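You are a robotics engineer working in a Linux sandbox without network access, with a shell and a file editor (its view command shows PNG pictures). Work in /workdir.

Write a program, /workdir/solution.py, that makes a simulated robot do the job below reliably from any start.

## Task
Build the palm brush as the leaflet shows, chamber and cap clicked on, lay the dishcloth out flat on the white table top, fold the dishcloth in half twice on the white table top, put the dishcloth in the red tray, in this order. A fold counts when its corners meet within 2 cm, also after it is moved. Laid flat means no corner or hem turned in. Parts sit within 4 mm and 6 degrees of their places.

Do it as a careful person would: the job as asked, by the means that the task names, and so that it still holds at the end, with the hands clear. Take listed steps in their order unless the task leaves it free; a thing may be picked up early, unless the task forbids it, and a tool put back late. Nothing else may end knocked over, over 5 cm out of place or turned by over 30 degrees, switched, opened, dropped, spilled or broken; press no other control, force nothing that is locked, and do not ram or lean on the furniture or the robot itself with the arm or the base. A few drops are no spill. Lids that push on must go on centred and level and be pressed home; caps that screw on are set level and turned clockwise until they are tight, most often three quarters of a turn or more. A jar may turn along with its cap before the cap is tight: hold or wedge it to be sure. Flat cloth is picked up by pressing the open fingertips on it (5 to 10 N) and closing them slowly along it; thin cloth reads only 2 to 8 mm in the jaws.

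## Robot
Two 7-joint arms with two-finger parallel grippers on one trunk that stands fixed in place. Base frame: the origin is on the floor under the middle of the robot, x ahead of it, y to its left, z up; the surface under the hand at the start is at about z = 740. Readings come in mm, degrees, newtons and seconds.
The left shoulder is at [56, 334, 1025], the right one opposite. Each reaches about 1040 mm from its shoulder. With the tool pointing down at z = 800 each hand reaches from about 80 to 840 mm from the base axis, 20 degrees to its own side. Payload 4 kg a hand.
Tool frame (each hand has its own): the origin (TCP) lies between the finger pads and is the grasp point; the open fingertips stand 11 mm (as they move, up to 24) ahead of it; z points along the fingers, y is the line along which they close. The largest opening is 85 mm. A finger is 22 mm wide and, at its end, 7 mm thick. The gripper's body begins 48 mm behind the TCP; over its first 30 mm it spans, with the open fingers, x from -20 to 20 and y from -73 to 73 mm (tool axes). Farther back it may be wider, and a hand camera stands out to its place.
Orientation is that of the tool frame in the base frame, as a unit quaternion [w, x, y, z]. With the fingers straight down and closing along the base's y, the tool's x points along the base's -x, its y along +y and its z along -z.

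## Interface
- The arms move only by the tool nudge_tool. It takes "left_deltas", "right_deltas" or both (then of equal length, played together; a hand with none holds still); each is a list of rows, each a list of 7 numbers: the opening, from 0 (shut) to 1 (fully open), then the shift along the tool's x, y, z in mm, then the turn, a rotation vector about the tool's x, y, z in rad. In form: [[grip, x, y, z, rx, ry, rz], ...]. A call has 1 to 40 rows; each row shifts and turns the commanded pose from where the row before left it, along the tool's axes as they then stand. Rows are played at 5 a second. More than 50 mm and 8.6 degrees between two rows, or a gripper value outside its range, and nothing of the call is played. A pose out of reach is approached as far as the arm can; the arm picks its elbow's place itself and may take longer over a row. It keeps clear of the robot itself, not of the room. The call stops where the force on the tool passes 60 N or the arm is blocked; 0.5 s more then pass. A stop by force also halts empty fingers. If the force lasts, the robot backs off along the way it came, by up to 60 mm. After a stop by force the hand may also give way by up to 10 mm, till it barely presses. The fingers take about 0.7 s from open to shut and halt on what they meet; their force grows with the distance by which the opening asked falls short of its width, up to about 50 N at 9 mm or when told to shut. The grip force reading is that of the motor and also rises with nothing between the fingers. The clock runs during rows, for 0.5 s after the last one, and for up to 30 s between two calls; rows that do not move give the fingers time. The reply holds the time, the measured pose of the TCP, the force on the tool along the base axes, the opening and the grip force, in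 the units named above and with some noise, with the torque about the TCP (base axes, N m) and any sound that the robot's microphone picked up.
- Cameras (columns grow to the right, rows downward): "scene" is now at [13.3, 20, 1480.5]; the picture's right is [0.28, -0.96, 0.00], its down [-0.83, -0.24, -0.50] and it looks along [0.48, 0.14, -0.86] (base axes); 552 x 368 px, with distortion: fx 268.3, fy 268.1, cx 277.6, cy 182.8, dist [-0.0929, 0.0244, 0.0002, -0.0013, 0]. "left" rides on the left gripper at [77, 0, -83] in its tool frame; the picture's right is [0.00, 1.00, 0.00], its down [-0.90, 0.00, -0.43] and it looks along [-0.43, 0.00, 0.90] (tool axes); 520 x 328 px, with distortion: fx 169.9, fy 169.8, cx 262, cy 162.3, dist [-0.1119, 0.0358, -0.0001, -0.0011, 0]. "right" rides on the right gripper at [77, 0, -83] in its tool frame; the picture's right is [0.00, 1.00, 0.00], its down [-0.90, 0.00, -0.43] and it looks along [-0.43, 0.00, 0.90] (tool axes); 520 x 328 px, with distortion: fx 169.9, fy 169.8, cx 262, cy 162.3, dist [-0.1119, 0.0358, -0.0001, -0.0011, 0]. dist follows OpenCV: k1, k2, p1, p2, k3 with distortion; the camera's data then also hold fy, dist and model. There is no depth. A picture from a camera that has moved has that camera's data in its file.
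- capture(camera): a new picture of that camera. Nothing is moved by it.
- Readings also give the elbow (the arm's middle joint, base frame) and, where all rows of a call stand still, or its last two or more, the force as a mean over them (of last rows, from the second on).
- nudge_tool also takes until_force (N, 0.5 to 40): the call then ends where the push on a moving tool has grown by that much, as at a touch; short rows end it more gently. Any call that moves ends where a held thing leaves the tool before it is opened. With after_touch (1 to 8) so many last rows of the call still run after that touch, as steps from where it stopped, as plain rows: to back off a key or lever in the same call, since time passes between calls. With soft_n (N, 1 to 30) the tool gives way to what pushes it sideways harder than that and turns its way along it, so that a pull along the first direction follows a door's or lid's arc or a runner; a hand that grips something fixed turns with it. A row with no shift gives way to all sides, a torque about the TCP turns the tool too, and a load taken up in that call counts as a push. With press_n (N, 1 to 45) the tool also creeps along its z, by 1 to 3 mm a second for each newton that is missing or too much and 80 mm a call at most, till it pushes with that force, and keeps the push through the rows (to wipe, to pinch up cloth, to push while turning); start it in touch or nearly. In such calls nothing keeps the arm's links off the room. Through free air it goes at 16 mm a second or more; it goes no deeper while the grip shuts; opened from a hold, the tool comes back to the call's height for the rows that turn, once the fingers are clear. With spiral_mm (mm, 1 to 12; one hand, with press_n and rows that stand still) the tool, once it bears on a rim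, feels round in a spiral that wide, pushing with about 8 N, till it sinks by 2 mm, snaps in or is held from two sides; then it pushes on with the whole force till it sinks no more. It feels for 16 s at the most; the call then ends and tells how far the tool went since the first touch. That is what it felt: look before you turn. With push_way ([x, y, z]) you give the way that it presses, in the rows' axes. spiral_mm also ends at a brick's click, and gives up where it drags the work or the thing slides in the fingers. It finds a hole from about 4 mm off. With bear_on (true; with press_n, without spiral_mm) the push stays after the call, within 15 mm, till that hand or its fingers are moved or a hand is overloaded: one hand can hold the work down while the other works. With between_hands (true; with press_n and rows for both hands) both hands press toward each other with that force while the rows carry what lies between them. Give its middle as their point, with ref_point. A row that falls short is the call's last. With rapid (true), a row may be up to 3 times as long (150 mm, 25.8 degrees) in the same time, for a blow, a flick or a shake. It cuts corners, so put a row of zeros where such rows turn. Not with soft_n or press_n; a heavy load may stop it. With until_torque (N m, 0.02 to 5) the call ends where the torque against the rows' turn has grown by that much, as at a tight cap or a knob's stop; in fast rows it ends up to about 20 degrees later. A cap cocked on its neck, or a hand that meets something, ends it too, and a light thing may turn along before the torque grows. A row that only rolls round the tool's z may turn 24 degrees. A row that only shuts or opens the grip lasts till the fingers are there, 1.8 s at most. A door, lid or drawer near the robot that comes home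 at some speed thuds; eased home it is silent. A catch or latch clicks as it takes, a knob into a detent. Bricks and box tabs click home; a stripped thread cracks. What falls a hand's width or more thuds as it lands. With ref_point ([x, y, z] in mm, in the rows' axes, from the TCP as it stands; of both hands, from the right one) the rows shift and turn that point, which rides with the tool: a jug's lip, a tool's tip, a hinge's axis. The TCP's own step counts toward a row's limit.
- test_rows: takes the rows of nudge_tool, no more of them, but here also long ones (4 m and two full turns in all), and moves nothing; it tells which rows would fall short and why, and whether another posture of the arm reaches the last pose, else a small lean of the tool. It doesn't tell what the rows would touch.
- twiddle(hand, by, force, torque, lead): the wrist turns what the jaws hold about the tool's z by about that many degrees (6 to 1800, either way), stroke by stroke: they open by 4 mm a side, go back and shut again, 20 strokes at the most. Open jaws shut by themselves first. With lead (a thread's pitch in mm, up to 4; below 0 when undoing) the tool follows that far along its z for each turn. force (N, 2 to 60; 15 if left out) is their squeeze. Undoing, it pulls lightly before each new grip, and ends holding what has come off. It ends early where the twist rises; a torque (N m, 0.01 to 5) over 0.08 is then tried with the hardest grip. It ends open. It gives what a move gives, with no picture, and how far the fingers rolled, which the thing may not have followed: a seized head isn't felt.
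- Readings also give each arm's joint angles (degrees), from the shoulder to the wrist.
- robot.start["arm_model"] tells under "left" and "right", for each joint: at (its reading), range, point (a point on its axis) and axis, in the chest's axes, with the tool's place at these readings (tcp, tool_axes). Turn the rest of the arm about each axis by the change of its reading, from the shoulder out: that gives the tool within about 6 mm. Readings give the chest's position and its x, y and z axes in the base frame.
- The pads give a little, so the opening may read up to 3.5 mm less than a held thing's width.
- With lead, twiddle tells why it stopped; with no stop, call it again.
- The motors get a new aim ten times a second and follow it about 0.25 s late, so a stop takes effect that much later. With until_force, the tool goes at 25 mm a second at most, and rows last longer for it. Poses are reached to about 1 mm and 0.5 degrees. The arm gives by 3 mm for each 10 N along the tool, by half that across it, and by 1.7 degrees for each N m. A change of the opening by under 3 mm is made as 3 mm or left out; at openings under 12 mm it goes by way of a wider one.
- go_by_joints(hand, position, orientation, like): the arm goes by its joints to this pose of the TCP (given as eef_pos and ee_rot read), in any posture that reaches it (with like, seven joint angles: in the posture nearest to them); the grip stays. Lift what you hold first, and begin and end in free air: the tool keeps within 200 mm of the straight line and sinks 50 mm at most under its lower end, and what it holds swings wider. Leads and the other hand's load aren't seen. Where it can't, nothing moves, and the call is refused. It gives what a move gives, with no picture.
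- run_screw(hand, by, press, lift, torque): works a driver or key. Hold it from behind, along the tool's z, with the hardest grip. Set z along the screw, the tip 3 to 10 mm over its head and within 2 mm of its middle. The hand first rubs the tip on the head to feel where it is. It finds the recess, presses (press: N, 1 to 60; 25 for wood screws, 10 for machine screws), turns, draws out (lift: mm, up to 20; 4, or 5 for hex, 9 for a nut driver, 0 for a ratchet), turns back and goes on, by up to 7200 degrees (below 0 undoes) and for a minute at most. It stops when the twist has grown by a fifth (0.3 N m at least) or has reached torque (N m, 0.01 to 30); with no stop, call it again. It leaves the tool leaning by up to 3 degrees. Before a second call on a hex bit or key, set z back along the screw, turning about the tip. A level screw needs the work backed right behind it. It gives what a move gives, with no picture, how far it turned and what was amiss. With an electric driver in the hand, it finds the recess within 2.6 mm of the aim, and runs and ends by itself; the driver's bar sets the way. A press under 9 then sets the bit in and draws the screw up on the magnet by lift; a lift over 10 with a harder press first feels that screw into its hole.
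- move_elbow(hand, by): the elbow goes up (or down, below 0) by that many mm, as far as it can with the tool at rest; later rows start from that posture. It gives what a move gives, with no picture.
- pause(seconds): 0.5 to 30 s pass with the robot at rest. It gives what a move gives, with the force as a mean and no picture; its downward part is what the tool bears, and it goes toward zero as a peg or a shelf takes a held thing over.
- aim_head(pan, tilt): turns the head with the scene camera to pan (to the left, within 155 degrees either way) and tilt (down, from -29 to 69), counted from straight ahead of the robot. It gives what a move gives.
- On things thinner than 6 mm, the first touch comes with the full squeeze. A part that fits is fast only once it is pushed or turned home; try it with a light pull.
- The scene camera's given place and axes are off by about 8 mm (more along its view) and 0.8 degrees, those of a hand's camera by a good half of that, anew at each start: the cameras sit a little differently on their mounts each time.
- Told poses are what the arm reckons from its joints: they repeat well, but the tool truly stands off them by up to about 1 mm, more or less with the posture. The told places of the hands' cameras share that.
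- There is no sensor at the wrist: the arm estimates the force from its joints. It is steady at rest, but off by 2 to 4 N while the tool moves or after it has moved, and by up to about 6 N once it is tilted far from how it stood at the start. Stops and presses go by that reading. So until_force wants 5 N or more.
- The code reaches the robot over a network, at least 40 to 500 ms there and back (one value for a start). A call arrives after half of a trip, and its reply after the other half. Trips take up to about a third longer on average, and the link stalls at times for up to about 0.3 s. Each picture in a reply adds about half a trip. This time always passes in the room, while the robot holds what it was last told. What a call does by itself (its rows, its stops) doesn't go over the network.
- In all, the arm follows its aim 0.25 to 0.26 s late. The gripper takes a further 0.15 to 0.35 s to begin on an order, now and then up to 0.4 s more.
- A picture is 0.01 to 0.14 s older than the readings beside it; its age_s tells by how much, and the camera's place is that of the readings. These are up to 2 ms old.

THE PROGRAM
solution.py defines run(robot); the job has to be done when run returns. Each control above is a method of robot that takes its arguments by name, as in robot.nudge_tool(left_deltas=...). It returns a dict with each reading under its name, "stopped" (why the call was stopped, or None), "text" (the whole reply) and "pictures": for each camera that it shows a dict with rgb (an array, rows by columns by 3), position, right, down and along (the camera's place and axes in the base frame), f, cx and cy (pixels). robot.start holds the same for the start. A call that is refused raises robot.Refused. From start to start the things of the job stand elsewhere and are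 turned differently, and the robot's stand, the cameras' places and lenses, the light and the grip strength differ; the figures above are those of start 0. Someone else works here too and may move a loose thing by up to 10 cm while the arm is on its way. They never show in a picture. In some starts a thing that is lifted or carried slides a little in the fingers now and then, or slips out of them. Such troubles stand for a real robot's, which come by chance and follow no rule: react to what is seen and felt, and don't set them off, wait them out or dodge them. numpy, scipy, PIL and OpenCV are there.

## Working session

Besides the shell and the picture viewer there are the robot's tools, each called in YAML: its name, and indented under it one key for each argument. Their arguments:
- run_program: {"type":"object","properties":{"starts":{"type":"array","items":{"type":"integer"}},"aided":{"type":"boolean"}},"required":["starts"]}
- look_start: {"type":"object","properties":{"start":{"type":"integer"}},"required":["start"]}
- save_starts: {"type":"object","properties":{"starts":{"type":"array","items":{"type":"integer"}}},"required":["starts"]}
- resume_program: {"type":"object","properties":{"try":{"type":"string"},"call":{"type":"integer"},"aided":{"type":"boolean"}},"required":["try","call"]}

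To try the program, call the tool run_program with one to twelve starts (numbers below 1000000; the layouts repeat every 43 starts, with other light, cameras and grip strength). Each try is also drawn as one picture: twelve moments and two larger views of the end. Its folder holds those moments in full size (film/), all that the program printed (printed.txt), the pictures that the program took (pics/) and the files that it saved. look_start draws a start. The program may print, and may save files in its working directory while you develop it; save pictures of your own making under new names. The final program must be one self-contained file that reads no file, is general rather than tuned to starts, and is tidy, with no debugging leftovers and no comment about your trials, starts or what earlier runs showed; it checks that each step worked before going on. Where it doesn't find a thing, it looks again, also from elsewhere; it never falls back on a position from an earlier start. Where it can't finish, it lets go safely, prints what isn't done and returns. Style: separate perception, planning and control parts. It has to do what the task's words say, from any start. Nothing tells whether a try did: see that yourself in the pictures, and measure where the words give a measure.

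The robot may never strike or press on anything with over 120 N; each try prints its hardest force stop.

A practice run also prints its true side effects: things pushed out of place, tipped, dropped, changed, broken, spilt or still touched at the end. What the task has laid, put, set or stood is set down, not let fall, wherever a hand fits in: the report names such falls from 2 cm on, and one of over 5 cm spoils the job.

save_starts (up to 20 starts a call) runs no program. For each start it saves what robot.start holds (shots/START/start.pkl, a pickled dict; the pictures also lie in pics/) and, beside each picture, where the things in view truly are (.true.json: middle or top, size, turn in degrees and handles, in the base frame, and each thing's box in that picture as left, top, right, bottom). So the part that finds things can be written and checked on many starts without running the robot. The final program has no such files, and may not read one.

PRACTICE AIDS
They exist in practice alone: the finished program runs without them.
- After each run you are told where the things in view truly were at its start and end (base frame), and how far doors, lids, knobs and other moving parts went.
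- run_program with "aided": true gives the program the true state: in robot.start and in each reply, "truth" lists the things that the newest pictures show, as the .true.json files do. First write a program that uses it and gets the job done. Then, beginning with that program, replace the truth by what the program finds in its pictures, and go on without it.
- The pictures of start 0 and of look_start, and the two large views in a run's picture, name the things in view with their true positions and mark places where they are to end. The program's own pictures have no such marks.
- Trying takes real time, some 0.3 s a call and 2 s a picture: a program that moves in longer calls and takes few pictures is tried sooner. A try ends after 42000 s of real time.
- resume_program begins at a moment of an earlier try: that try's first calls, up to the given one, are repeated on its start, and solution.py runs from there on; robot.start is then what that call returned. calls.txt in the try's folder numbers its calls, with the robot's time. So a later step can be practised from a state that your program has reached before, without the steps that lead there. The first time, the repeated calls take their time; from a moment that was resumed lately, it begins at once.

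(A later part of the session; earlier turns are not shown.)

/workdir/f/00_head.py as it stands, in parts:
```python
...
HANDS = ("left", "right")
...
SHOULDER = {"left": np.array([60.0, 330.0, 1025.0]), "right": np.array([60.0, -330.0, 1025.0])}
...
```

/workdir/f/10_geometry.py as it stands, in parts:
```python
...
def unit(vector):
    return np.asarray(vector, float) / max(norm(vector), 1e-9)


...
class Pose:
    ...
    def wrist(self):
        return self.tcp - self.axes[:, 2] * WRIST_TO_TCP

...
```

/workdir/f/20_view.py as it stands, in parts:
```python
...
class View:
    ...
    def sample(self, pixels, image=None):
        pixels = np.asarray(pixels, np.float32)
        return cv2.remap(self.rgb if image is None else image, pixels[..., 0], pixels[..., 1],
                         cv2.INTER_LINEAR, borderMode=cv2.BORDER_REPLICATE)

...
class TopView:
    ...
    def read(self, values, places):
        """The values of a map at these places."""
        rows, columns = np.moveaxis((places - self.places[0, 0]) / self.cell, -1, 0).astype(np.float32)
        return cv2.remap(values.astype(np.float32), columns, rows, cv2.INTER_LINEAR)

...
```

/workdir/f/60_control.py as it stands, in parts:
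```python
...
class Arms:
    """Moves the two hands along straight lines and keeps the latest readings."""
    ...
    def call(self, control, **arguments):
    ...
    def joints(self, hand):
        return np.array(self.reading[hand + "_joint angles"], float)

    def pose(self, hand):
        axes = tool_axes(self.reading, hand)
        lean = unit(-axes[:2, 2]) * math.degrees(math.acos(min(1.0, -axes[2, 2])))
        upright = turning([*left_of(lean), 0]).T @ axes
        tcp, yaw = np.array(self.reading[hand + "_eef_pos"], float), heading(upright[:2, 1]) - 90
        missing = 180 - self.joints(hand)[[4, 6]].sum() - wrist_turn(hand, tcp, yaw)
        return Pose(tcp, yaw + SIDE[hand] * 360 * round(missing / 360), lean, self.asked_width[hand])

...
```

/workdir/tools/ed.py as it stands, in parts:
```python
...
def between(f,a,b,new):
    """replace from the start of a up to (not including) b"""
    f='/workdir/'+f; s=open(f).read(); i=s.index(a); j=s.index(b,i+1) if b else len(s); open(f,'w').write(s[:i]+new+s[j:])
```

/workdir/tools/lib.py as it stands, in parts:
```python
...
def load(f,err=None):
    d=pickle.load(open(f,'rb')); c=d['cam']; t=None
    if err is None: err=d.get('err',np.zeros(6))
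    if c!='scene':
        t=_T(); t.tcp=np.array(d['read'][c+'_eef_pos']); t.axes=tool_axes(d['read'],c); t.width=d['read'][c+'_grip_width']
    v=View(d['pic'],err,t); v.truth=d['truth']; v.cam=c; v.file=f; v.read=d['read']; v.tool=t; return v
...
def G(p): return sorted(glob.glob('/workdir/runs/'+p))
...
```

```bash
cd /workdir && cat f/60_control.py f/62_fingers.py f/70_job.py; cat d/common.py d/cloth.py d/full.py d/stat.py d/ir.py d/t4.py d/v.py
```

```text
# ======================================================================================
# Control
# ======================================================================================

class Arms:
    """Moves the two hands along straight lines and keeps the latest readings."""

    def __init__(self, robot):
        self.robot = robot
        self.reading = dict(robot.start)
        self.asked_width = {hand: min(self.width(hand), FULL_OPEN) for hand in HANDS}
        self.mount_error = {camera: np.zeros(6) for camera in (*HANDS, "scene")}
        self.calls = self.snaps = 0

    def call(self, control, **arguments):
        try:
            reply = getattr(self.robot, control)(**arguments)
        except self.robot.Refused as refusal:
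            raise Trouble(f"the robot refused: {refusal}") from refusal
        self.reading.update(reply)
        self.calls += 1
        self.snaps += sum(line.startswith("heard") and ("snap" in line or "click" in line)
                          for line in reply["text"].splitlines())
        return reply

    # Readings

    def width(self, hand):
        return self.reading[hand + "_grip_width"]

    def squeeze(self, hand):
        return self.reading[hand + "_grasp_force"]

    def force(self, hand):
        return np.array(self.reading[hand + "_wrist_force"], float)

    def joints(self, hand):
        return np.array(self.reading[hand + "_joint angles"], float)

    def pose(self, hand):
        axes = tool_axes(self.reading, hand)
        lean = unit(-axes[:2, 2]) * math.degrees(math.acos(min(1.0, -axes[2, 2])))
        upright = turning([*left_of(lean), 0]).T @ axes
        tcp, yaw = np.array(self.reading[hand + "_eef_pos"], float), heading(upright[:2, 1]) - 90
        missing = 180 - self.joints(hand)[[4, 6]].sum() - wrist_turn(hand, tcp, yaw)
        return Pose(tcp, yaw + SIDE[hand] * 360 * round(missing / 360), lean, self.asked_width[hand])

    def look(self, camera):
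        reply = self.call("capture", camera=camera)
        tool = None if camera == "scene" else self.pose(camera).opened(self.width(camera))
        return View(reply["pictures"][camera], self.mount_error[camera], tool)

    # Moves

    @staticmethod
    def _row(before, after):
        shift = before.axes.T @ (after.tcp - before.tcp)
        turn = Rotation.from_matrix(before.axes.T @ after.axes).as_rotvec()
        return [float(x) for x in (np.clip(after.width / FULL_OPEN, 0, 1), *shift, *turn)]

    def _steps(self, way, step, turn):
        """Cut a way, a list of {hand: pose}, into the poses of single rows."""
        now = {hand: self.pose(hand) for hand in HANDS if any(hand in stop for stop in way)}
        steps = [now]
        for stop in way:
            goal = {**now, **stop}
            count = 1
            for hand in now:
                a, b = now[hand], goal[hand]
                angle = math.hypot(b.yaw - a.yaw, norm(b.lean - a.lean))
                count = max(count, math.ceil(norm(b.tcp - a.tcp) / step), math.ceil(angle / turn))
            steps += [{hand: now[hand].blend(goal[hand], (i + 1) / count) for hand in now}
                      for i in range(count)]
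            now = goal
        return steps

    def _rows(self, steps):
        return {hand + "_deltas": [self._row(a[hand], b[hand]) for a, b in zip(steps, steps[1:])]
                for hand in steps[0]}

    def _play(self, steps, **options):
        """Play the steps; return the reason if they were cut short."""
        for first in range(0, len(steps) - 1, 40):
            part = steps[first:first + 41]
            self.call("nudge_tool", **self._rows(part), **options)
            self.asked_width.update({hand: pose.width for hand, pose in part[-1].items()})
            if self.reading["stopped"]:
                return self.reading["stopped"]
            if "out of reach" in self.reading["text"]:
                return "out of reach"
        return None

    def _distance(self, hand, pose):
        """How far the hand is from a pose; a degree counts like a millimetre."""
        turn = Rotation.from_matrix(tool_axes(self.reading, hand).T @ pose.axes).magnitude()
        return norm(pose.tcp - self.reading[hand + "_eef_pos"]) + math.degrees(turn)

    def move(self, *way, step=30.0, turn=6.0, within=8.0, **options):
        """Go through the stops of a way. Raise Trouble if the hands do not arrive."""
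        steps = self._steps(way, step, turn)
        reason = self._play(steps, **options)
        for _ in range(3):
            if reason and "left the tool" in reason:
                gaps = [sum(self._distance(hand, pose) + abs(pose.width - self.width(hand))
                            for hand, pose in stop.items()) for stop in steps[:-1]]
                steps = self._steps(steps[int(np.argmin(gaps)) + 1:], step, turn)
                reason = self._play(steps, **options)
        if reason and any(self._distance(hand, pose) > within for hand, pose in steps[-1].items()):
            raise Trouble(f"a move ended early ({reason})")

    def travel(self, *way):
        """Move quickly through free air."""
        self.move(*way, step=46.0, turn=8.0)

    def settle(self, goal, step=15.0):
        """Move, then take out what error is left."""
        self.move(goal, step=step)
        if any(norm(self.pose(hand).tcp - pose.tcp) > 0.6 for hand, pose in goal.items()):
            self.move(goal)

    def fly(self, goal, over=CRUISE_Z):
        """Go up until the fingertips are at height over, across, and down to the goal."""
        def high(hand, pose):
            return reaching(hand, pose.tip_at(max(pose.tip[2], over)))
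        way = [{hand: high(hand, self.pose(hand)) for hand in goal},
               {hand: high(hand, pose) for hand, pose in goal.items()}, goal]
        self.travel(*way)

    def rise(self, hands, by):
        self.move({hand: reaching(hand, self.pose(hand).raised(by)) for hand in hands}, step=15.0)

    def park(self):
        """Take the empty hands out to the sides, in their usual postures."""
        for hand in HANDS:
            if self.wound(hand):
                self.unwind(hand)
        goal = {hand: parked(hand) for hand in HANDS if self._distance(hand, parked(hand)) > 10}
        if goal:
            self.fly(goal)
        self.raise_elbows(40)

    def wound(self, hand):
        """Whether the wrist has passed over to its other bend, or is near an end of its turn."""
        return self.joints(hand)[5] < 0 or abs(self.joints(hand)[4]) > 100

    def unwind(self, hand):
        """Go up, then by the joints to the parking place."""
        with suppress(Trouble):
            self.rise([hand], max(CRUISE_Z + 50 - self.pose(hand).tip[2], 0))
        goal = parked(hand)
        joints = [-SIDE[hand] * heading(goal.tcp[:2] - SHOULDER[hand][:2]), 20, 0, 90, 0, 70,
                  180 - wrist_turn(hand, goal.tcp, goal.yaw)]
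        x, y, z, w = Rotation.from_matrix(goal.axes).as_quat()
        self.call("go_by_joints", hand=hand, position=goal.tcp.tolist(), orientation=[w, x, y, z], like=joints)

    def raise_elbows(self, beyond):
        """Bring the elbows that have swung aside by more than this back above the line from shoulder to wrist."""
        for hand in HANDS:
            if abs(self.joints(hand)[2]) > beyond:
                with suppress(Trouble):
                    self.call("move_elbow", hand=hand, by=300)

    # Fingers and forces

    def holds(self, hand):
        return self.asked_width[hand] < self.width(hand) - 0.8 and self.squeeze(hand) > 5

    def set_width(self, hands, width):
        self.move({hand: self.pose(hand).opened(width) for hand in hands})

    def press(self, hands, force, widths, shifts=None):
        """Push along the fingers with this force while they go through these openings.

        With shifts, each hand slides that far over the table from the fourth row on.
        """
        rows = {}
        for hand in hands:
            step = self.pose(hand).axes.T @ at_height(shifts[hand], 0.0) / (len(widths) - 3) if shifts else np.zeros(3)
            rows[hand + "_deltas"] = [[float(width) / FULL_OPEN, *(step * (row >= 3)).tolist(), 0, 0, 0]
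                                      for row, width in enumerate(widths)]
        self.call("nudge_tool", **rows, press_n=force)
        self.asked_width.update({hand: float(widths[-1]) for hand in hands})

    def press_down(self, hand, force, rows, shift=(0, 0)):
        """Push straight down, however the hand leans, while shifting it a little."""
        axes = self.pose(hand).axes
        step = axes.T @ at_height(shift, 0.0) / 3
        grip = self.asked_width[hand] / FULL_OPEN
        deltas = [[grip, *(step * (row < 3)).tolist(), 0, 0, 0] for row in range(rows)]
        self.call("nudge_tool", **{hand + "_deltas": deltas}, press_n=force, push_way=(-axes[2]).tolist())

    def push_until_snap(self, hand):
        """Push down harder and harder, making up for the arm's outward give, then ease off."""
        give = unit(self.pose(hand).tcp[:2] - SHOULDER[hand][:2]) * 0.13
        snaps, pushed = self.snaps, 0.0
        for force in (8, 18, 27, 36, 45):
            if self.snaps == snaps:
                self.press_down(hand, force, 7, -give * (force - pushed))
                pushed = force
        if self.snaps == snaps and not self.reading["stopped"]:
            self.move({hand: self.pose(hand).raised(-3)}, step=1.0)
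        self.move({hand: self.pose(hand).shifted(at_height(give * pushed, 0.3 * pushed + 2))}, step=4.0)
class ClothHands:
    """What the fingers can do with cloth."""

    def __init__(self, arms):
        self.arms = arms

    def shut(self, hands):
        """Shut the fingers, anew where they stalled with little force."""
        arms = self.arms
        arms.set_width(hands, 0)
        for _ in range(2):
            weak = [hand for hand in hands if arms.squeeze(hand) < 25]
            if weak:
                arms.move({hand: arms.pose(hand).opened(arms.width(hand) + 3.2) for hand in weak})
                arms.set_width(weak, 0)

    def pinch(self, poses, force):
        """Press the open fingertips on the cloth and draw them together along it."""
        arms, width = self.arms, max(pose.width for pose in poses.values())
        arms.move(poses, step=12.0, within=25.0)
        arms.press(poses, force, [width] * 4 + [*np.arange(width - 7, 8.2, -7), 5])
        self.shut(list(poses))

    def take_by_faces(self, hold):
        """From beside the overhang, put a finger under each of its corners and close on them."""
        above, beside, under = hold.entering()
        self.arms.move(beside, step=15.0)
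        self.arms.move(under, step=8.0)
        self.arms.move(*hold.closing())
        self.shut(HANDS)
        if len(self.holding()) < 2:
            self.arms.move(*hold.closing()[::-1], under, beside, above, step=12.0)
            raise Trouble("a hand missed the cloth's end")

    def put_down(self, hold, way):
        """Let go of the end that was held by its faces, and take the hands away."""
        *low, high = hold.leaving(way)
        self.arms.move(*low, step=8.0)
        self.arms.travel(high, hold.poses(200, 135, way[-1][-1], 24, 50))
        self.arms.park()

    def holding(self):
        return [hand for hand in HANDS if self.arms.asked_width[hand] == 0 and self.arms.width(hand) >= 0.7]

    def check(self):
        if len(self.holding()) < 2:
            raise Trouble("a hand holds too little of the cloth")

    def tension(self, line):
        return float((self.arms.force("right") - self.arms.force("left"))[:2] @ toward(line)) / 2

    def stretch(self, lay):
        """Part the hands until the cloth between them is taut; return the lay with that span."""
        slack = self.tension(lay.hold.line)
        while lay.hold.span < WIDE_HOLD.span:
            span = min(lay.hold.span + (8 if lay.hold.span > 225 else 14), WIDE_HOLD.span)
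            wider = replace(lay, hold=replace(lay.hold, span=span))
            self.arms.move(*wider.stops(lay.stroke.down[:1]), within=20.0)
            if self.tension(lay.hold.line) - slack > 3.5:
                self.arms.move(*lay.stops(lay.stroke.down[:1]))
                break
            lay = wider
        return lay

    def carry(self, hold, lay):
        """Lift the cloth and bring it to the start of the lay."""
        way = lay.way_from(hold)
        self.arms.move(way[0], step=20.0)
        self.check()
        self.arms.move(*way[1:], step=25.0)
        self.check()

    def lay_down(self, lay):
        self.arms.move(*lay.stops(lay.stroke.down[1:]), step=15.0)

    def leave(self, lay):
        self.arms.set_width(HANDS, lay.stroke.opening)
        self.arms.move(*lay.stops(lay.stroke.away, lay.stroke.opening), step=12.0)

    def unpinch(self, outward):
        """Undo a pinch on the table: the inner fingers stay, the outer ones draw the corners flat."""
        widths = [0, 0, 0, *np.linspace(8, CORNER_BITE + CORNER_FLAP - 2, 10)]
        self.arms.press(outward, 7, widths, {hand: way * widths[-1] / 2 for hand, way in outward.items()})
        self.arms.rise(outward, 40)

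    def drag(self, poses, shifts):
        """Press on the cloth and slide it along the table."""
        arms, width = self.arms, max(pose.width for pose in poses.values())
        arms.fly({hand: reaching(hand, pose.tip_at(TABLE_Z + 75)) for hand, pose in poses.items()}, over=865)
        arms.move(poses, step=12.0, within=40.0)
        arms.press(poses, 8, [width] * (3 + math.ceil(max(map(norm, shifts.values())) / 12)), shifts)
        arms.rise(poses, 80)
# ======================================================================================
# The job
# ======================================================================================

def report(text):
    print(text)


def persist(what, step, tries, recover):
    """Do a step, recovering and starting it anew when it goes wrong."""
    for _ in range(tries):
        try:
            return step()
        except Trouble as trouble:
            report(f"{what}: {trouble}")
        with suppress(Trouble):
            recover()
    raise Trouble(f"could not {what}")


class Lookout:
    """Takes the pictures that tell where things are."""

    def __init__(self, arms):
        self.arms = arms
        self.last = None  # the latest overview and the count of calls when it was taken
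        arms.park()
        arms.call("aim_head", pan=0, tilt=56)

    def overview(self):
        """The whole table from the head, with both hands out of the way."""
        if self.last is None or self.last[1] != self.arms.calls:
            self.arms.park()
            self.last = self.arms.look("scene"), self.arms.calls
        return self.last[0]

    def from_high(self, hand, place):
        """A picture straight down at a place, from above the leaflets' tops."""
        yaw = heading(place - SHOULDER[hand][:2]) + SIDE[hand] * 170
        self.arms.fly({hand: camera_above(hand, place, 1020, yaw, FULL_OPEN)})
        return self.arms.look(hand)

    def search(self, find, what):
        """Find something from the head or, failing that, with each hand from high above."""
        found = find(self.overview())
        for hand in HANDS:
            for place in ([620, SIDE[hand] * 120], [400, SIDE[hand] * 250]):
                if found is None:
                    found = find(self.from_high(hand, np.array(place, float)))
                    self.arms.park()
        if found is None:
            raise Trouble(f"the {what} is not to be seen")
        return found

    def locate(self, part, base, avoid=()):
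        """The rough place of a part. A second look tells a far one from its drawing on a leaflet."""
        avoid = list(avoid)
        for _ in range(4):
            place = self.search(lambda view: find_part(view, part, base=base, avoid=avoid), part.name)
            if place[0] < LEAFLET_FOOT + 40:
                return place
            view = self.from_high(nearer_hand(place), place - [40, 0])
            if find_part(view, part, (place - 14, place + 14), base) is not None:
                return place
            avoid.append(place)
        raise Trouble(f"the {part.name} is not to be seen")

    def calibrate(self, hand):
        """Learn how the hand's camera sits on its mount from four pictures of the tray."""
        rough, views = self.search(find_tray, "tray"), []
        for turn, z in ((45, 990), (135, 900), (225, 900), (315, 990)):
            yaw = heading(rough.centre - SHOULDER[hand][:2]) + SIDE[hand] * turn
            self.arms.fly({hand: camera_above(hand, rough.centre - toward(yaw) * 45, z, yaw, FULL_OPEN)})
            views.append(self.arms.look(hand))
        tray, error, misfit = fit_tray(views, rough, calibrate=True)
        if misfit > 1.2:
            raise Trouble("the pictures of the tray do not agree")
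        self.arms.mount_error[hand] = error
        view = self.overview()
        rough = find_tray(view)
        if rough is not None and norm(tray.centre - rough.centre) < 30:
            self.arms.mount_error["scene"][:3] += at_height(tray.centre - rough.centre, 0.0) @ view.told_axes
            self.last = None
import pickle, os, re
np.set_printoptions(precision=1,suppress=True,linewidth=200)
def startno(): return int(re.findall(r'start(\d+)',os.getcwd())[-1])
def runno(): return int(re.findall(r'(\d+)_start\d+',os.getcwd())[-1])
TRUTH={}; DEV={}
def note_truth(r):
    t=r.get('truth')
    if t is None: return
    if isinstance(t,dict) and 'things' in t: t=t['things']
    for x in t: TRUTH[x['name']]=x
class Spy:
    """dev wrapper: records truth and pictures"""
    def __init__(s,robot):
        s.r=robot; s.start=robot.start; s.Refused=robot.Refused; s.last=dict(robot.start); s.n=0; s.calls=0; note_truth(robot.start); DEV['spy']=s
    def __getattr__(s,k):
        f=getattr(s.r,k)
        def g(**kw):
            r=f(**kw); note_truth(r); s.calls+=1
            if k=='capture':
                c=kw['camera']; s.n+=1
                pic=dict(r['pictures'][c]); pic['rgb']=np.asarray(pic['rgb'],np.uint8)
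                pickle.dump({'cam':c,'pic':pic,'truth':dict(TRUTH),'err':DEV['arms'].mount_error[c].copy(),'read':{a:b for a,b in s.last.items() if a not in('pictures','truth','arm_model')}},open(f'v{s.n:03d}_{c}.pkl','wb'))
            elif k!='test_rows':
                j=lambda:[round(x) for x in s.last[kw['hand']+'_joint angles']]
                if k in('go_by_joints','move_elbow'): a=j()
                s.last.update(r)
                if k in('go_by_joints','move_elbow'): log(f"  by joints {k[0]} {kw['hand'][0]} {a}>{j()}".replace(', ',','))
                x=[x[:150] for x in r['text'].split('\n') if 'reach' in x or 'meet' in x or ('stopped' in x) or 'heard' in x]
                if x: log('  ! '+str(x))
            return r
        return g
def log(text):
    s=DEV['spy']; line=f"{s.last['time']:.0f} c{s.calls} v{s.n} {text}"
    with open('log.txt','a') as f: f.write(line+'\n')
def report(text): log(text)
_init=Arms.__init__
def _i(s,r): DEV['arms']=s; _init(s,r)
Arms.__init__=_i
def cc(): return np.array(TRUTH['dishcloth']['own_corners'])
def gaps():
    c=cc(); o=np.argsort(np.linalg.norm(c-c[0],axis=1)); d=np.linalg.norm(c[:,None]-c,axis=-1)
    if d.max()<100: return f"SPREAD {d.max():.0f} {(c[1:]-c[0])[:,:2].astype(int).tolist()}"
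    if d[0,o[1]]<80: return f"gaps {(c[o[1]]-c[0]).astype(int).tolist()} {(c[o[2]]-c[o[3]]).astype(int).tolist()}"
    return f"sides {[int(norm(c[i]-c[i-1])) for i in range(4)]} z {(c[:,2]-740).astype(int).tolist()}"
def show(tag):
    t=TRUTH['dishcloth']
    log(f"{tag} open {t['lies_open']} top {t['top_z']-740:.0f} at {[int(x) for x in t['centre'][:2]]} {gaps()}")
def rel(tag):
    A=DEV['arms']; out=''
    for h in HANDS:
        p=A.pose(h); c=cc(); k=int(np.argmin(np.linalg.norm(c-p.tip,axis=1))); e=c[k]-p.tip
        out+=f" | {h[0]} "+(f"c{k} {e.round().astype(int).tolist()} " if norm(e)<60 else '')+f"w{A.width(h)} f{A.squeeze(h):.0f} l{norm(p.lean):.0f}"
    log('  '+tag+out)
def after(cls,name,fn):
    f=getattr(cls,name)
    def g(*a,**k):
        r=f(*a,**k); fn(name); return r
    setattr(cls,name,g)
_n=ClothFolder.next_step
def _next(s,cloth):
    r=_n(s,cloth); f=cloth.frame(90); t=TRUTH['dishcloth']
    log(f"SEEN {t['lies_open']} top {t['top_z']-740:.0f} {gaps()} | a{cloth.area/296**2:.2f} {f.sides.round().astype(int).tolist()} {f.cuts.round().astype(int).tolist()} {r and r.__name__}".replace(', ',','))
    DEV['n']=DEV.get('n',0)+1
    if (r and r.__name__ in STOP) or DEV['n']>DEV.get('max',16): raise Done()
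    return r
ClothFolder.next_step=_next
class Done(Exception): pass
STOP=[]
def cloth_run(robot):
    robot=Spy(robot); A=Arms(robot); L=Lookout(A)
    for h in HANDS: persist('calibrate',lambda:L.calibrate(h),3,A.park)
    F=ClothFolder(A,L,L.locate(DISH,TABLE_Z)); DEV['F']=F
    try: F.work()
    except Done: log('stopped')
    A.park()
_run=run
_ph=plan_hanging
def _near(p): c=cc()[:,:2]; d=np.linalg.norm(c-p,axis=1); return f"c{d.argmin()} d{d.min():.0f}"
def plan_hanging(corners,*a):
    r=_ph(corners,*a)
    if r: log('   take '+' '.join(f"{_near(k.place)} {'shal' if k.even else 'deep'}" for k in corners)+f' way {a[0]}')
    return r
_pp=plan_presses
def plan_presses(starts,ends,b):
    r=_pp(starts,ends,b)
    if DEV['F'].folds==0: log('   draw '+' '.join(f"{_near(k)} {(e-k).astype(int)}" for k,e in zip(starts,ends))+f' {bool(r)}')
    return r
_w=ClothFolder.work
def _work(s):
    DEV['F']=s; T=[TRUTH[p.name] for p in BRUSH]
    log('BRUSH '+str([(round(float(np.hypot(*(np.array(t['centre'][:2])-T[0]['centre'][:2]))),1),round(t['centre'][2]),round(t.get('tilt',0))) for t in T]))
    pickle.dump({'table':vars(s.bench.table),'tray':vars(s.bench.tray),'brush':np.array(T[0]['centre'][:2]),'err':s.arms.mount_error},open('bench.pkl','wb'))
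    _w(s)
ClothFolder.work=_work
def run(robot):
    try: _run(Spy(robot))
    except Done: log('stopped')
def resumed(robot,src):
    """a ClothFolder for a resumed try"""
    d=pickle.load(open(f'/workdir/runs/{src}_start{startno()}/bench.pkl','rb'))
    A=Arms(Spy(robot)); A.mount_error=d['err']
    L=Lookout.__new__(Lookout); L.arms=A; L.last=None
    A.look('left'); tb=TRUTH['white table top']['top']
    L.search=lambda *a: Tray(**{k:v for k,v in d['tray'].items() if k in Tray.__dataclass_fields__})
    m=ClothFolder.measure_table; ClothFolder.measure_table=lambda s: Table(tb[0]-400.5,tb[1]-695)
    F=ClothFolder(A,L,d['brush']); del L.search; ClothFolder.measure_table=m
    F.expected=np.array(TRUTH['dishcloth']['centre'][:2]); DEV['F']=F
    return F
def offs():
    c=cc(); o=np.argsort(c[:,2]); d=c[o]-c[o[0]]
    sp=np.linalg.norm(c[:,None]-c,axis=-1).max()
    return f"SPREAD {sp:.0f} "+' '.join(f"c{k}({e[0]:.0f},{e[1]:.0f},z{z-740:.0f})" for k,e,z in zip(o,d[:,:2],c[o,2]))
_gaps=gaps
def gaps():
    g=_gaps()
    return offs() if g.startswith('SPREAD') else g
_lk=Cloth.likeness
def _like(a,b): r=_lk(a,b); DEV['like']=r; return r
Cloth.likeness=_like
def widths():
    A=DEV['arms']; return ' '.join(f"w{A.width(h)} f{A.squeeze(h):.0f}" for h in HANDS)+f" like {DEV.pop('like',0):.2f}"
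_ch=ClothHands.carry
def _carry(s,*a): log('  held '+widths()); _ch(s,*a)
ClothHands.carry=_carry
_tf=ClothHands.take_by_faces
def _take(s,hold):
    c0=cc(); far=int(np.argmax(c0[:,0]))
    try: _tf(s,hold)
    finally:
        s.arms.look('right'); log(f"  faces {widths()} over {DEV['over']} pulled {(cc()[far]-c0[far])[:2].round()}")
ClothHands.take_by_faces=_take
_sl=Folded.slide
def _slide(s,lane):
    r=_sl(s,lane); DEV['over']=s.overhangs.round()
    if r: log(f"  slide {(r[1]-r[0]).round().astype(int).tolist()} over {DEV['over']}")
    return r
Folded.slide=_slide
_pu=Arms.push_until_snap
def _push(s,h):
    n=s.calls; k=s.snaps; _pu(s,h); log(f"  push calls {s.calls-n} snap {s.snaps-k}")
Arms.push_until_snap=_push
_mt=ClothFolder.measure_table
def _m(s):
    t=_mt(s); tb=TRUTH['white table top']['top']; log(f"  table err {t.front-tb[0]+400:.1f} {t.right-tb[1]+695:.1f}"); return t
ClothFolder.measure_table=_m
_ut=ClothFolder.update_tray
def _u(s):
    f=find_tray
    def g(*v):
        t=f(*v); T=TRUTH['red tray']
        log(f"  tray n{len(v)} "+(f"err {(t.centre-T['centre'][:2]).round()} {wrap(t.yaw-T['yaw'],90):.0f}" if t else 'none')); return t
    globals()['find_tray']=g
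    try: return _ut(s)
    finally: globals()['find_tray']=f
ClothFolder.update_tray=_u
def zs(): DEV['arms'].look('right'); return (cc()[:,2]-740).round().astype(int).tolist()
def iron(F,k,inset,force,w=50):
    A=F.arms; c=cc()[:,:2]; out=unit(c[k]-c.mean(0)); tip=c.mean(0)+out*np.sort(np.linalg.norm(c-c.mean(0),axis=1))[-1]
    h='left' if c[k,1]>c[:,1].mean() else 'right'; o=[x for x in HANDS if x!=h][0]
    m=tip-out*inset; yaws=[unwound(h,m,heading(out)+d) for d in (90,-90)]; yaw=min(yaws,key=lambda y:abs(wrist_turn(h,m,y)-170))
    p=pitched(h,Pose.at_tip(at_height(m,TABLE_Z+8),yaw))
    A.fly({h:p.raised(40)},over=865); A.move({h:p},step=12.,within=25.)
    A.press([h],force,[0,0,0,0,*np.linspace(8,w,10)],{h:out*w/2}); A.rise([h],50); A.set_width([h],0)
    log(f"  iron c{k} in{inset} f{force}: z {zs()} {gaps().split(' z')[0]}")
def run(robot):
    F=resumed(robot,SRC); F.folds=FOLDS; F.survey(); z=zs(); log(f"z {z}")
    for k in np.argsort(z)[::-1][:2]:
        iron(F,k,36,8); iron(F,k,36,20)
    try: F.finish()
    except Done: log('stopped')
def run(robot):
    F=resumed(robot,SRC); F.folds=FOLDS
    try: F.finish()
    except Done: log('stopped')
    except Trouble as t: log(f'trouble {t}')
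SRC='117'; FOLDS=0
```

```bash
cd /workdir && cat tools/kin.py tools/armcheck.py tools/sm tools/lg; cat tools/lib.py | head -60; tail -8 runs/118_start5/log.txt | cut -c1-260
```

```text
exec(open('/workdir/tools/lib.py').read())
_M=pickle.load(open('/workdir/shots/0/start.pkl','rb'))['arm_model']
LIM=np.array(_M['left']['range'])
def fk(h,q):
    m=_M[h]; R=np.eye(3); t=np.zeros(3); P=[];A=[]
    for k in range(7):
        a=np.array(m['axis'][k]); p=np.array(m['point'][k]); P.append(R@p+t); A.append(R@a)
        r=turning(a*(q[k]-m['at'][k])); t=R@(p-r@p)+t; R=R@r
    x=R@np.array(m['tcp'])+t; P=np.array(P); A=np.array(A)
    return x+[0,0,1025],R@np.array(m['tool_axes']).T,np.vstack([np.cross(A,x-P).T/1000,A.T]),P+[0,0,1025]
def ik(h,q,pose,W=np.ones(7),lam=0.02,rest=None,k=0.,it=6,wr=1.):
    q=np.array(q,float)
    for i in range(it):
        x,R,J,_=fk(h,q); e=np.r_[(pose.tcp-x)/1000,wr*Rotation.from_matrix(pose.axes@R.T).as_rotvec()]; J=J*np.r_[1,1,1,wr,wr,wr][:,None]
        JW=J*W; Pi=JW.T@np.linalg.inv(JW@J.T+lam**2*np.eye(6)); dq=np.degrees(Pi@e)
        if rest is not None and i==0: dq+=(np.eye(7)-Pi@J)@(k*(rest-q))
        q=np.clip(q+dq,LIM[:,0],LIM[:,1])
    return q,norm(pose.tcp-fk(h,q)[0])+np.degrees(Rotation.from_matrix(pose.axes@fk(h,q)[1].T).magnitude())
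class Sim(Arms):
    def __init__(s,q,**kw): s.q={h:np.array(q[h],float) for h in HANDS}; s.kw=kw; s.now={}; s.worst=0; s.margin={h:np.full(7,999.) for h in HANDS}; s.asked_width={h:0 for h in HANDS}
    def pose(s,h): return s.now[h]
    def move(s,*way,step=30.,turn=6.,**o):
        for st in s._steps(way,step,turn)[1:]:
            for h,p in st.items():
                s.q[h],e=ik(h,s.q[h],p,**s.kw); s.now[h]=p; s.worst=max(s.worst,e)
                s.margin[h]=np.minimum(s.margin[h],np.minimum(s.q[h]-LIM[:,0],LIM[:,1]-s.q[h]))
def pose_of(read):
    a=Arms.__new__(Arms); a.reading=read; a.asked_width={h:read[h+'_grip_width'] for h in HANDS}; return {h:a.pose(h) for h in HANDS}
def rd(p): return pickle.load(open(G(p)[0],'rb'))['read']
def J(r): return {h:np.array(r[h+'_joint angles']) for h in HANDS}
import json,functools
@functools.cache
def layout(k):
    T={}
    for f in glob.glob(f'/workdir/shots/{k}/**/*.true.json',recursive=True):
        t=json.load(open(f)); T.update({x['name']:x for x in (t['things'] if isinstance(t,dict) else t)})
    if not all(n in T for n in ('red tray','drip dish','white table top')): return None
    tb=T['white table top']['top']; r=T['red tray']
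    return Bench(Table(tb[0]-400,tb[1]-698),Tray(np.array(r['centre'][:2]),r['yaw']),np.array(T['drip dish']['centre'][:2]))
def nominal(h,p,j3=0):
    b=heading(p.wrist[:2]-SHOULDER[h][:2]); q=np.array([-SIDE[h]*b*SIDE[h]*(1 if h=='left' else 1)*1.,30,0,90,0,60,180-wrist_turn(h,p.tcp,p.yaw)]); q[0]=-b*SIDE[h]
    q[2]=j3; return ik(h,q,p,W=np.array([1,1,0,1,1,1,1.]),it=40)[0]
def start(P):
    S=Sim({h:nominal(h,P[h]) for h in HANDS}); S.now=dict(P); return S
def qs(S): return ' '.join(str([int(x) for x in S.q[h]]).replace(' ','') for h in HANDS)
def ready(B,L):
    y=B.lane; f=B.table.front
    return Folded(np.array([[f-24+L,y+74],[f-24+L,y-74.]]),np.array([[f-24,y+74],[f-24,y-74.]]),f)
exec(open('/workdir/tools/kin.py').read())
def mg(S):
    m={h:S.margin[h] for h in HANDS}; o=' '.join(f"{h[0]}{k+1}:{m[h][k]:.0f}" for h in HANDS for k in range(7) if m[h][k]<(2 if k==3 else 8))
    return o+(f" ERR{S.worst:.0f}" if S.worst>2 else '')
def miss(S): return max(abs(180-S.q[h][6]-S.q[h][4]-wrist_turn(h,S.now[h].tcp,S.now[h].yaw)) for h in HANDS)
def begin(F,j3):
    P=survey_poses((F.far.mean(0)+F.near.mean(0))/2+[12,0],872); S=Sim({h:nominal(h,P[h],j) for h,j in zip(HANDS,j3)}); S.now=dict(P)
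    h=F.hold(); S.fly(h.entering()[0],over=865); S.move(*h.entering()[1:],*h.closing(),step=15); return S,h
def fold(B,j3):
    F=ready(B,300); S,h=begin(F,j3); t=F.fold_target(); S.move(*h.flipping(t),step=15,turn=8); m=miss(S); S.move(*t.leaving(ON_TABLE)); return S,m
def carry(B,j3):
    F=ready(B,148); S,h=begin(F,j3); h=replace(h,span=h.span-SLACK); L=F.hanging_length(); S.move(*h.lifting(L),step=15,turn=8)
    t=h.over(B.tray); S.move(*h.ahead(80).carrying(t,L),step=20); m=miss(S); S.move(*t.landing(L),step=12,turn=8); m=max(m,miss(S))
    cl=min(B.clearance(p) for p in t.landing(L)+t.ahead(LANDED).leaving(IN_TRAY)); lean=max(abs(p.lean@t.forward) for s in t.landing(L) for p in s.values())
    S.move(*t.ahead(LANDED).leaving(IN_TRAY)); S.note=f' cl{cl:.0f}'*bool(cl<6)+f' ln{lean:.0f}'*bool(lean>25); return S,m
if __name__=='__main__':
    from multiprocessing import Pool
    def one(k):
        B=layout(k)
        if B is None: return ''
        o=''
        for j3 in eval(sys.argv[1]):
            for f in (fold,carry):
                S,m=f(B,j3); z=min(fk(h,S.q[h])[3][3,2] for h in HANDS); t=mg(S)+(f' miss{m:.0f}' if m>120 else '')+(f' elb{z:.0f}' if z<930 else '')+getattr(S,'note','')
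                if t: o+=f' {f.__name__[0]}{j3}[{t.strip()}]'.replace(', ',',')
        return f'{k}:{o}\n' if o else ''
    print(''.join(Pool(2).map(one,range(43))))
#!/bin/bash
# sm RUN : one-paragraph summary per start
python - "$1" <<'P'
import sys,glob,re
for d in sorted(glob.glob(f'/workdir/runs/{sys.argv[1]}*')):
    o=[]
    for l in open(d+'/log.txt'):
        p=l.rstrip().split(' ',3); c,t=p[1],p[3].strip()
        if t.startswith('SEEN'):
            w=t.split(); step=w[-1]; m=re.search(r'SPREAD (\d+)',t); g=re.search(r'gaps (\S+) (\S+)',t)
            import numpy as np
            v='S'+m[1] if m and float(w[1])<.33 and step!='spread' else 'g%.0f'%max(np.linalg.norm(eval(x)) for x in g.groups()) if g and step=='fold_again' else w[1]
            o.append(f"{c}:{v}>{ {'spread':'sp','fold_once':'F1','fold_again':'F2','put_in_tray':'T'}.get(step,step)}")
        elif t.startswith('BRUSH'): b=eval(t[6:]); o.append(f"B{max(x[0] for x in b)}/{b[-1][1]}")
        elif t.startswith('draw'): o.append('d')
        elif t.startswith(('take','held','faces','slide','push','tray n','table err','by joints','span')) or 'is in place' in t or 'left the tool' in t or 'snap' in t or 'click' in t: pass
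        else: o.append(f"[{c} {t[:70]}]")
    e=[l for l in open(d+'/printed.txt') if 'Error' in l]
    print(d.split('/')[-1],p[0]+'s',' '.join(o)[:900],e[-1][:150] if e else '')
P
#!/bin/bash
# lg RUN [pattern] : compact logs
for d in /workdir/runs/$1*; do echo "== ${d##*/}"; grep -v "span\|by joints\|left the tool" $d/log.txt | grep -E "${2:-.}" | cut -c1-170 | head -${3:-32}; grep -A0 "Error" $d/printed.txt | tail -1 | cut -c1-200; done
import glob,pickle,sys,numpy as np,cv2,math
exec('\n'.join(open(f).read() for f in sorted(glob.glob('/workdir/f/*.py'))))
class _T: pass
def load(f,err=None):
    d=pickle.load(open(f,'rb')); c=d['cam']; t=None
    if err is None: err=d.get('err',np.zeros(6))
    if c!='scene':
        t=_T(); t.tcp=np.array(d['read'][c+'_eef_pos']); t.axes=tool_axes(d['read'],c); t.width=d['read'][c+'_grip_width']
    v=View(d['pic'],err,t); v.truth=d['truth']; v.cam=c; v.file=f; v.read=d['read']; v.tool=t; return v
np.set_printoptions(precision=2,suppress=True,linewidth=150)
def G(p): return sorted(glob.glob('/workdir/runs/'+p))
def sheet(ims,cols,scale=1,out='/workdir/v/a.png'):
    h=max(i.shape[0] for i in ims); w=max(i.shape[1] for i in ims); rows=-(-len(ims)//cols)
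    S=np.zeros((rows*h,cols*w,3),np.uint8)
    for k,i in enumerate(ims):
        i=np.clip(i,0,255).astype(np.uint8)
        if i.ndim==2: i=np.dstack([i]*3)
        S[k//cols*h:k//cols*h+i.shape[0],k%cols*w:k%cols*w+i.shape[1]]=i
    cv2.imwrite(out,cv2.resize(S[:,:,::-1],None,fx=scale,fy=scale,interpolation=cv2.INTER_AREA if scale<1 else cv2.INTER_CUBIC))
def crop(v,P,r,z=3):
    u=v.project(np.array(P,float)); im=cv2.getRectSubPix(v.rgb,(2*r,2*r),(float(u[0]),float(u[1]))); return cv2.resize(im,None,fx=z,fy=z,interpolation=cv2.INTER_CUBIC)
def surveys(d):
    """pairs of consecutive left/right views with the cloth, of a run folder"""
    out=[]
    for f in sorted(glob.glob(d+'/v*_left.pkl')):
        n=int(f[-12:-9]); g=f[:-12]+'%03d_right.pkl'%(n+1)
        import os
        if os.path.exists(g): out.append((f,g))
    return out
def cloth_picture(pair,r=200,cell=1.25,draw=None,c=None):
    vs=[load(f) for f in pair]; t=vs[1].truth['dishcloth']; c=np.array(t['centre'][:2]) if c is None else c
    g=grid_of(c-r,c+r,cell)[::-1,::-1]; acc=0; ws=0
    for v in vs:
        px=v.project(at_height(g,741.)); w=v.shows(px)*np.exp(-np.linalg.norm(g-v.position[:2],axis=-1)/15)+1e-30
        acc=acc+v.sample(px)*w[...,None]; ws=ws+w
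    im=np.ascontiguousarray(np.clip(acc/ws[...,None],0,255).astype(np.uint8))
    P=lambda p:(int(round((c[1]+r-p[1])/cell-1)),int(round((c[0]+r-p[0])/cell-1)))
    for k,p in enumerate(t['own_corners']):
        cv2.circle(im,P(p),2,(255,0,0),-1); cv2.putText(im,str(k),(P(p)[0]+4,P(p)[1]),0,.4,(255,0,0))
    cv2.putText(im,pair[0].split('/')[-2]+' '+pair[0][-13:-9]+' %.2f'%t['lies_open'],(3,12),0,.4,(0,0,0))
    if draw: draw(im,P,vs)
    return im
def outline_draw(im,P,vs):
    c=find_cloth(vs,Table(215,-640))
    if c is None: return
    for p in c.outline[::4]: cv2.circle(im,P(p),0,(255,255,0),-1)
    for k in c.extremes():
        cv2.line(im,P(k.place),P(k.place+k.outward*(5+25*k.quality)),(0,255,0),1)
    for m,w,(a,b) in corner_pairs(c)[:1]: cv2.line(im,P(a.place),P(b.place),(255,0,255),1)
def frame_draw(im,P,vs):
    c=find_cloth(vs,Table(215,-640))
    if c is None: return
    for p in c.outline[::5]: cv2.circle(im,P(p),0,(255,255,0),-1)
    for k in c.frame(90).corners: cv2.circle(im,P(k),1,(0,255,0),-1)
def pair(d,n): return (f'/workdir/runs/{d}/v{n-1:03d}_left.pkl',f'/workdir/runs/{d}/v{n:03d}_right.pkl')
529 c111 v29   by joints m r [10,1,36,139,-1,40,116]>[10,1,36,139,-1,40,116]
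529 c111 v29   ! ['right hand out of reach, approached as far as the arm can: row 1']
543 c121 v32   faces w4.0 f35 w5.2 f30 like 0.90 over [26. 29.] pulled [-6.  2.]
553 c125 v34   tray n2 err [ 5. -2.] -0
573 c130 v34   by joints g l [-66,76,-115,115,-130,-76,-15]>[-41,17,-2,87,0,76,69]
580 c132 v34   by joints m r [0,22,56,88,-18,79,88]>[-29,17,13,87,-3,76,73]
580 c132 v34   ! ['right hand out of reach, approached as far as the arm can: row 1']
584 c135 v36 SEEN 0.26 top 25 SPREAD 16 c1(0,0,z5) c2(-3,-2,z8) c0(-6,8,z10) c3(-10,11,z10) | a0.25 [135,148,160,154] [6,5,4,8] None
```

```bash
cd /workdir && python - <<'P'
exec(open('tools/ed.py').read())
between('f/60_control.py','    def raise_elbows(self, beyond):','    # Fingers and forces','''    def elbow_swing(self, hand):
        """The angle by which the elbow has swung aside from above the line from shoulder to wrist."""
        line = unit(self.pose(hand).wrist - SHOULDER[hand])
        elbow, up = (unit(np.cross(line, way)) for way in (self.reading[hand + "_elbow"] - SHOULDER[hand], [0, 0, 1]))
        return math.degrees(math.acos(np.clip(elbow @ up, -1, 1)))

    def raise_elbows(self, beyond):
        for hand in HANDS:
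            if self.elbow_swing(hand) > beyond:
                with suppress(Trouble):
                    self.call("move_elbow", hand=hand, by=300)

''')
print(open('tools/ed.py').read())
P
sed -n '/def elbow_swing/,/def holds/p' f/60_control.py
python - <<'P'
exec(open('/workdir/tools/kin.py').read())
import random
fs=G('117_start*/v*_right.pkl'); random.seed(1)
for f in random.sample(fs,14):
    r=pickle.load(open(f,'rb'))['read']; a=Arms.__new__(Arms); a.reading=r; a.asked_width={h:r[h+'_grip_width'] for h in HANDS}
    print([ (round(a.elbow_swing(h)),int(a.joints(h)[1]),int(a.joints(h)[2])) for h in HANDS])
P
```

```text
def sub(f,a,b,n=1):
    f='/workdir/'+f; s=open(f).read(); assert a in s,(f,a); open(f,'w').write(s.replace(a,b,n))
def between(f,a,b,new):
    """replace from the start of a up to (not including) b"""
    f='/workdir/'+f; s=open(f).read(); i=s.index(a); j=s.index(b,i+1) if b else len(s); open(f,'w').write(s[:i]+new+s[j:])

    def elbow_swing(self, hand):
        """The angle by which the elbow has swung aside from above the line from shoulder to wrist."""
        line = unit(self.pose(hand).wrist - SHOULDER[hand])
        elbow, up = (unit(np.cross(line, way)) for way in (self.reading[hand + "_elbow"] - SHOULDER[hand], [0, 0, 1]))
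        return math.degrees(math.acos(np.clip(elbow @ up, -1, 1)))

    def raise_elbows(self, beyond):
        for hand in HANDS:
            if self.elbow_swing(hand) > beyond:
                with suppress(Trouble):
                    self.call("move_elbow", hand=hand, by=300)

    # Fingers and forces

    def holds(self, hand):
[(26, 56, -27), (12, 31, -19)]
[(19, 21, -42), (12, 56, -11)]
[(103, 82, -108), (11, 22, -23)]
[(27, 40, -40), (1, 1, 8)]
[(49, 72, -48), (19, 60, -20)]
[(7, 18, -13), (11, 48, -11)]
[(15, 41, -19), (12, 16, -34)]
[(42, 68, -42), (15, 58, -15)]
[(30, 43, -40), (3, 3, -28)]
[(20, 45, -25), (19, 31, -32)]
[(33, 60, -34), (14, 31, -23)]
[(15, 49, -17), (34, 36, -58)]
[(25, 59, -26), (26, 35, -42)]
[(15, 20, -33), (11, 32, -17)]
```

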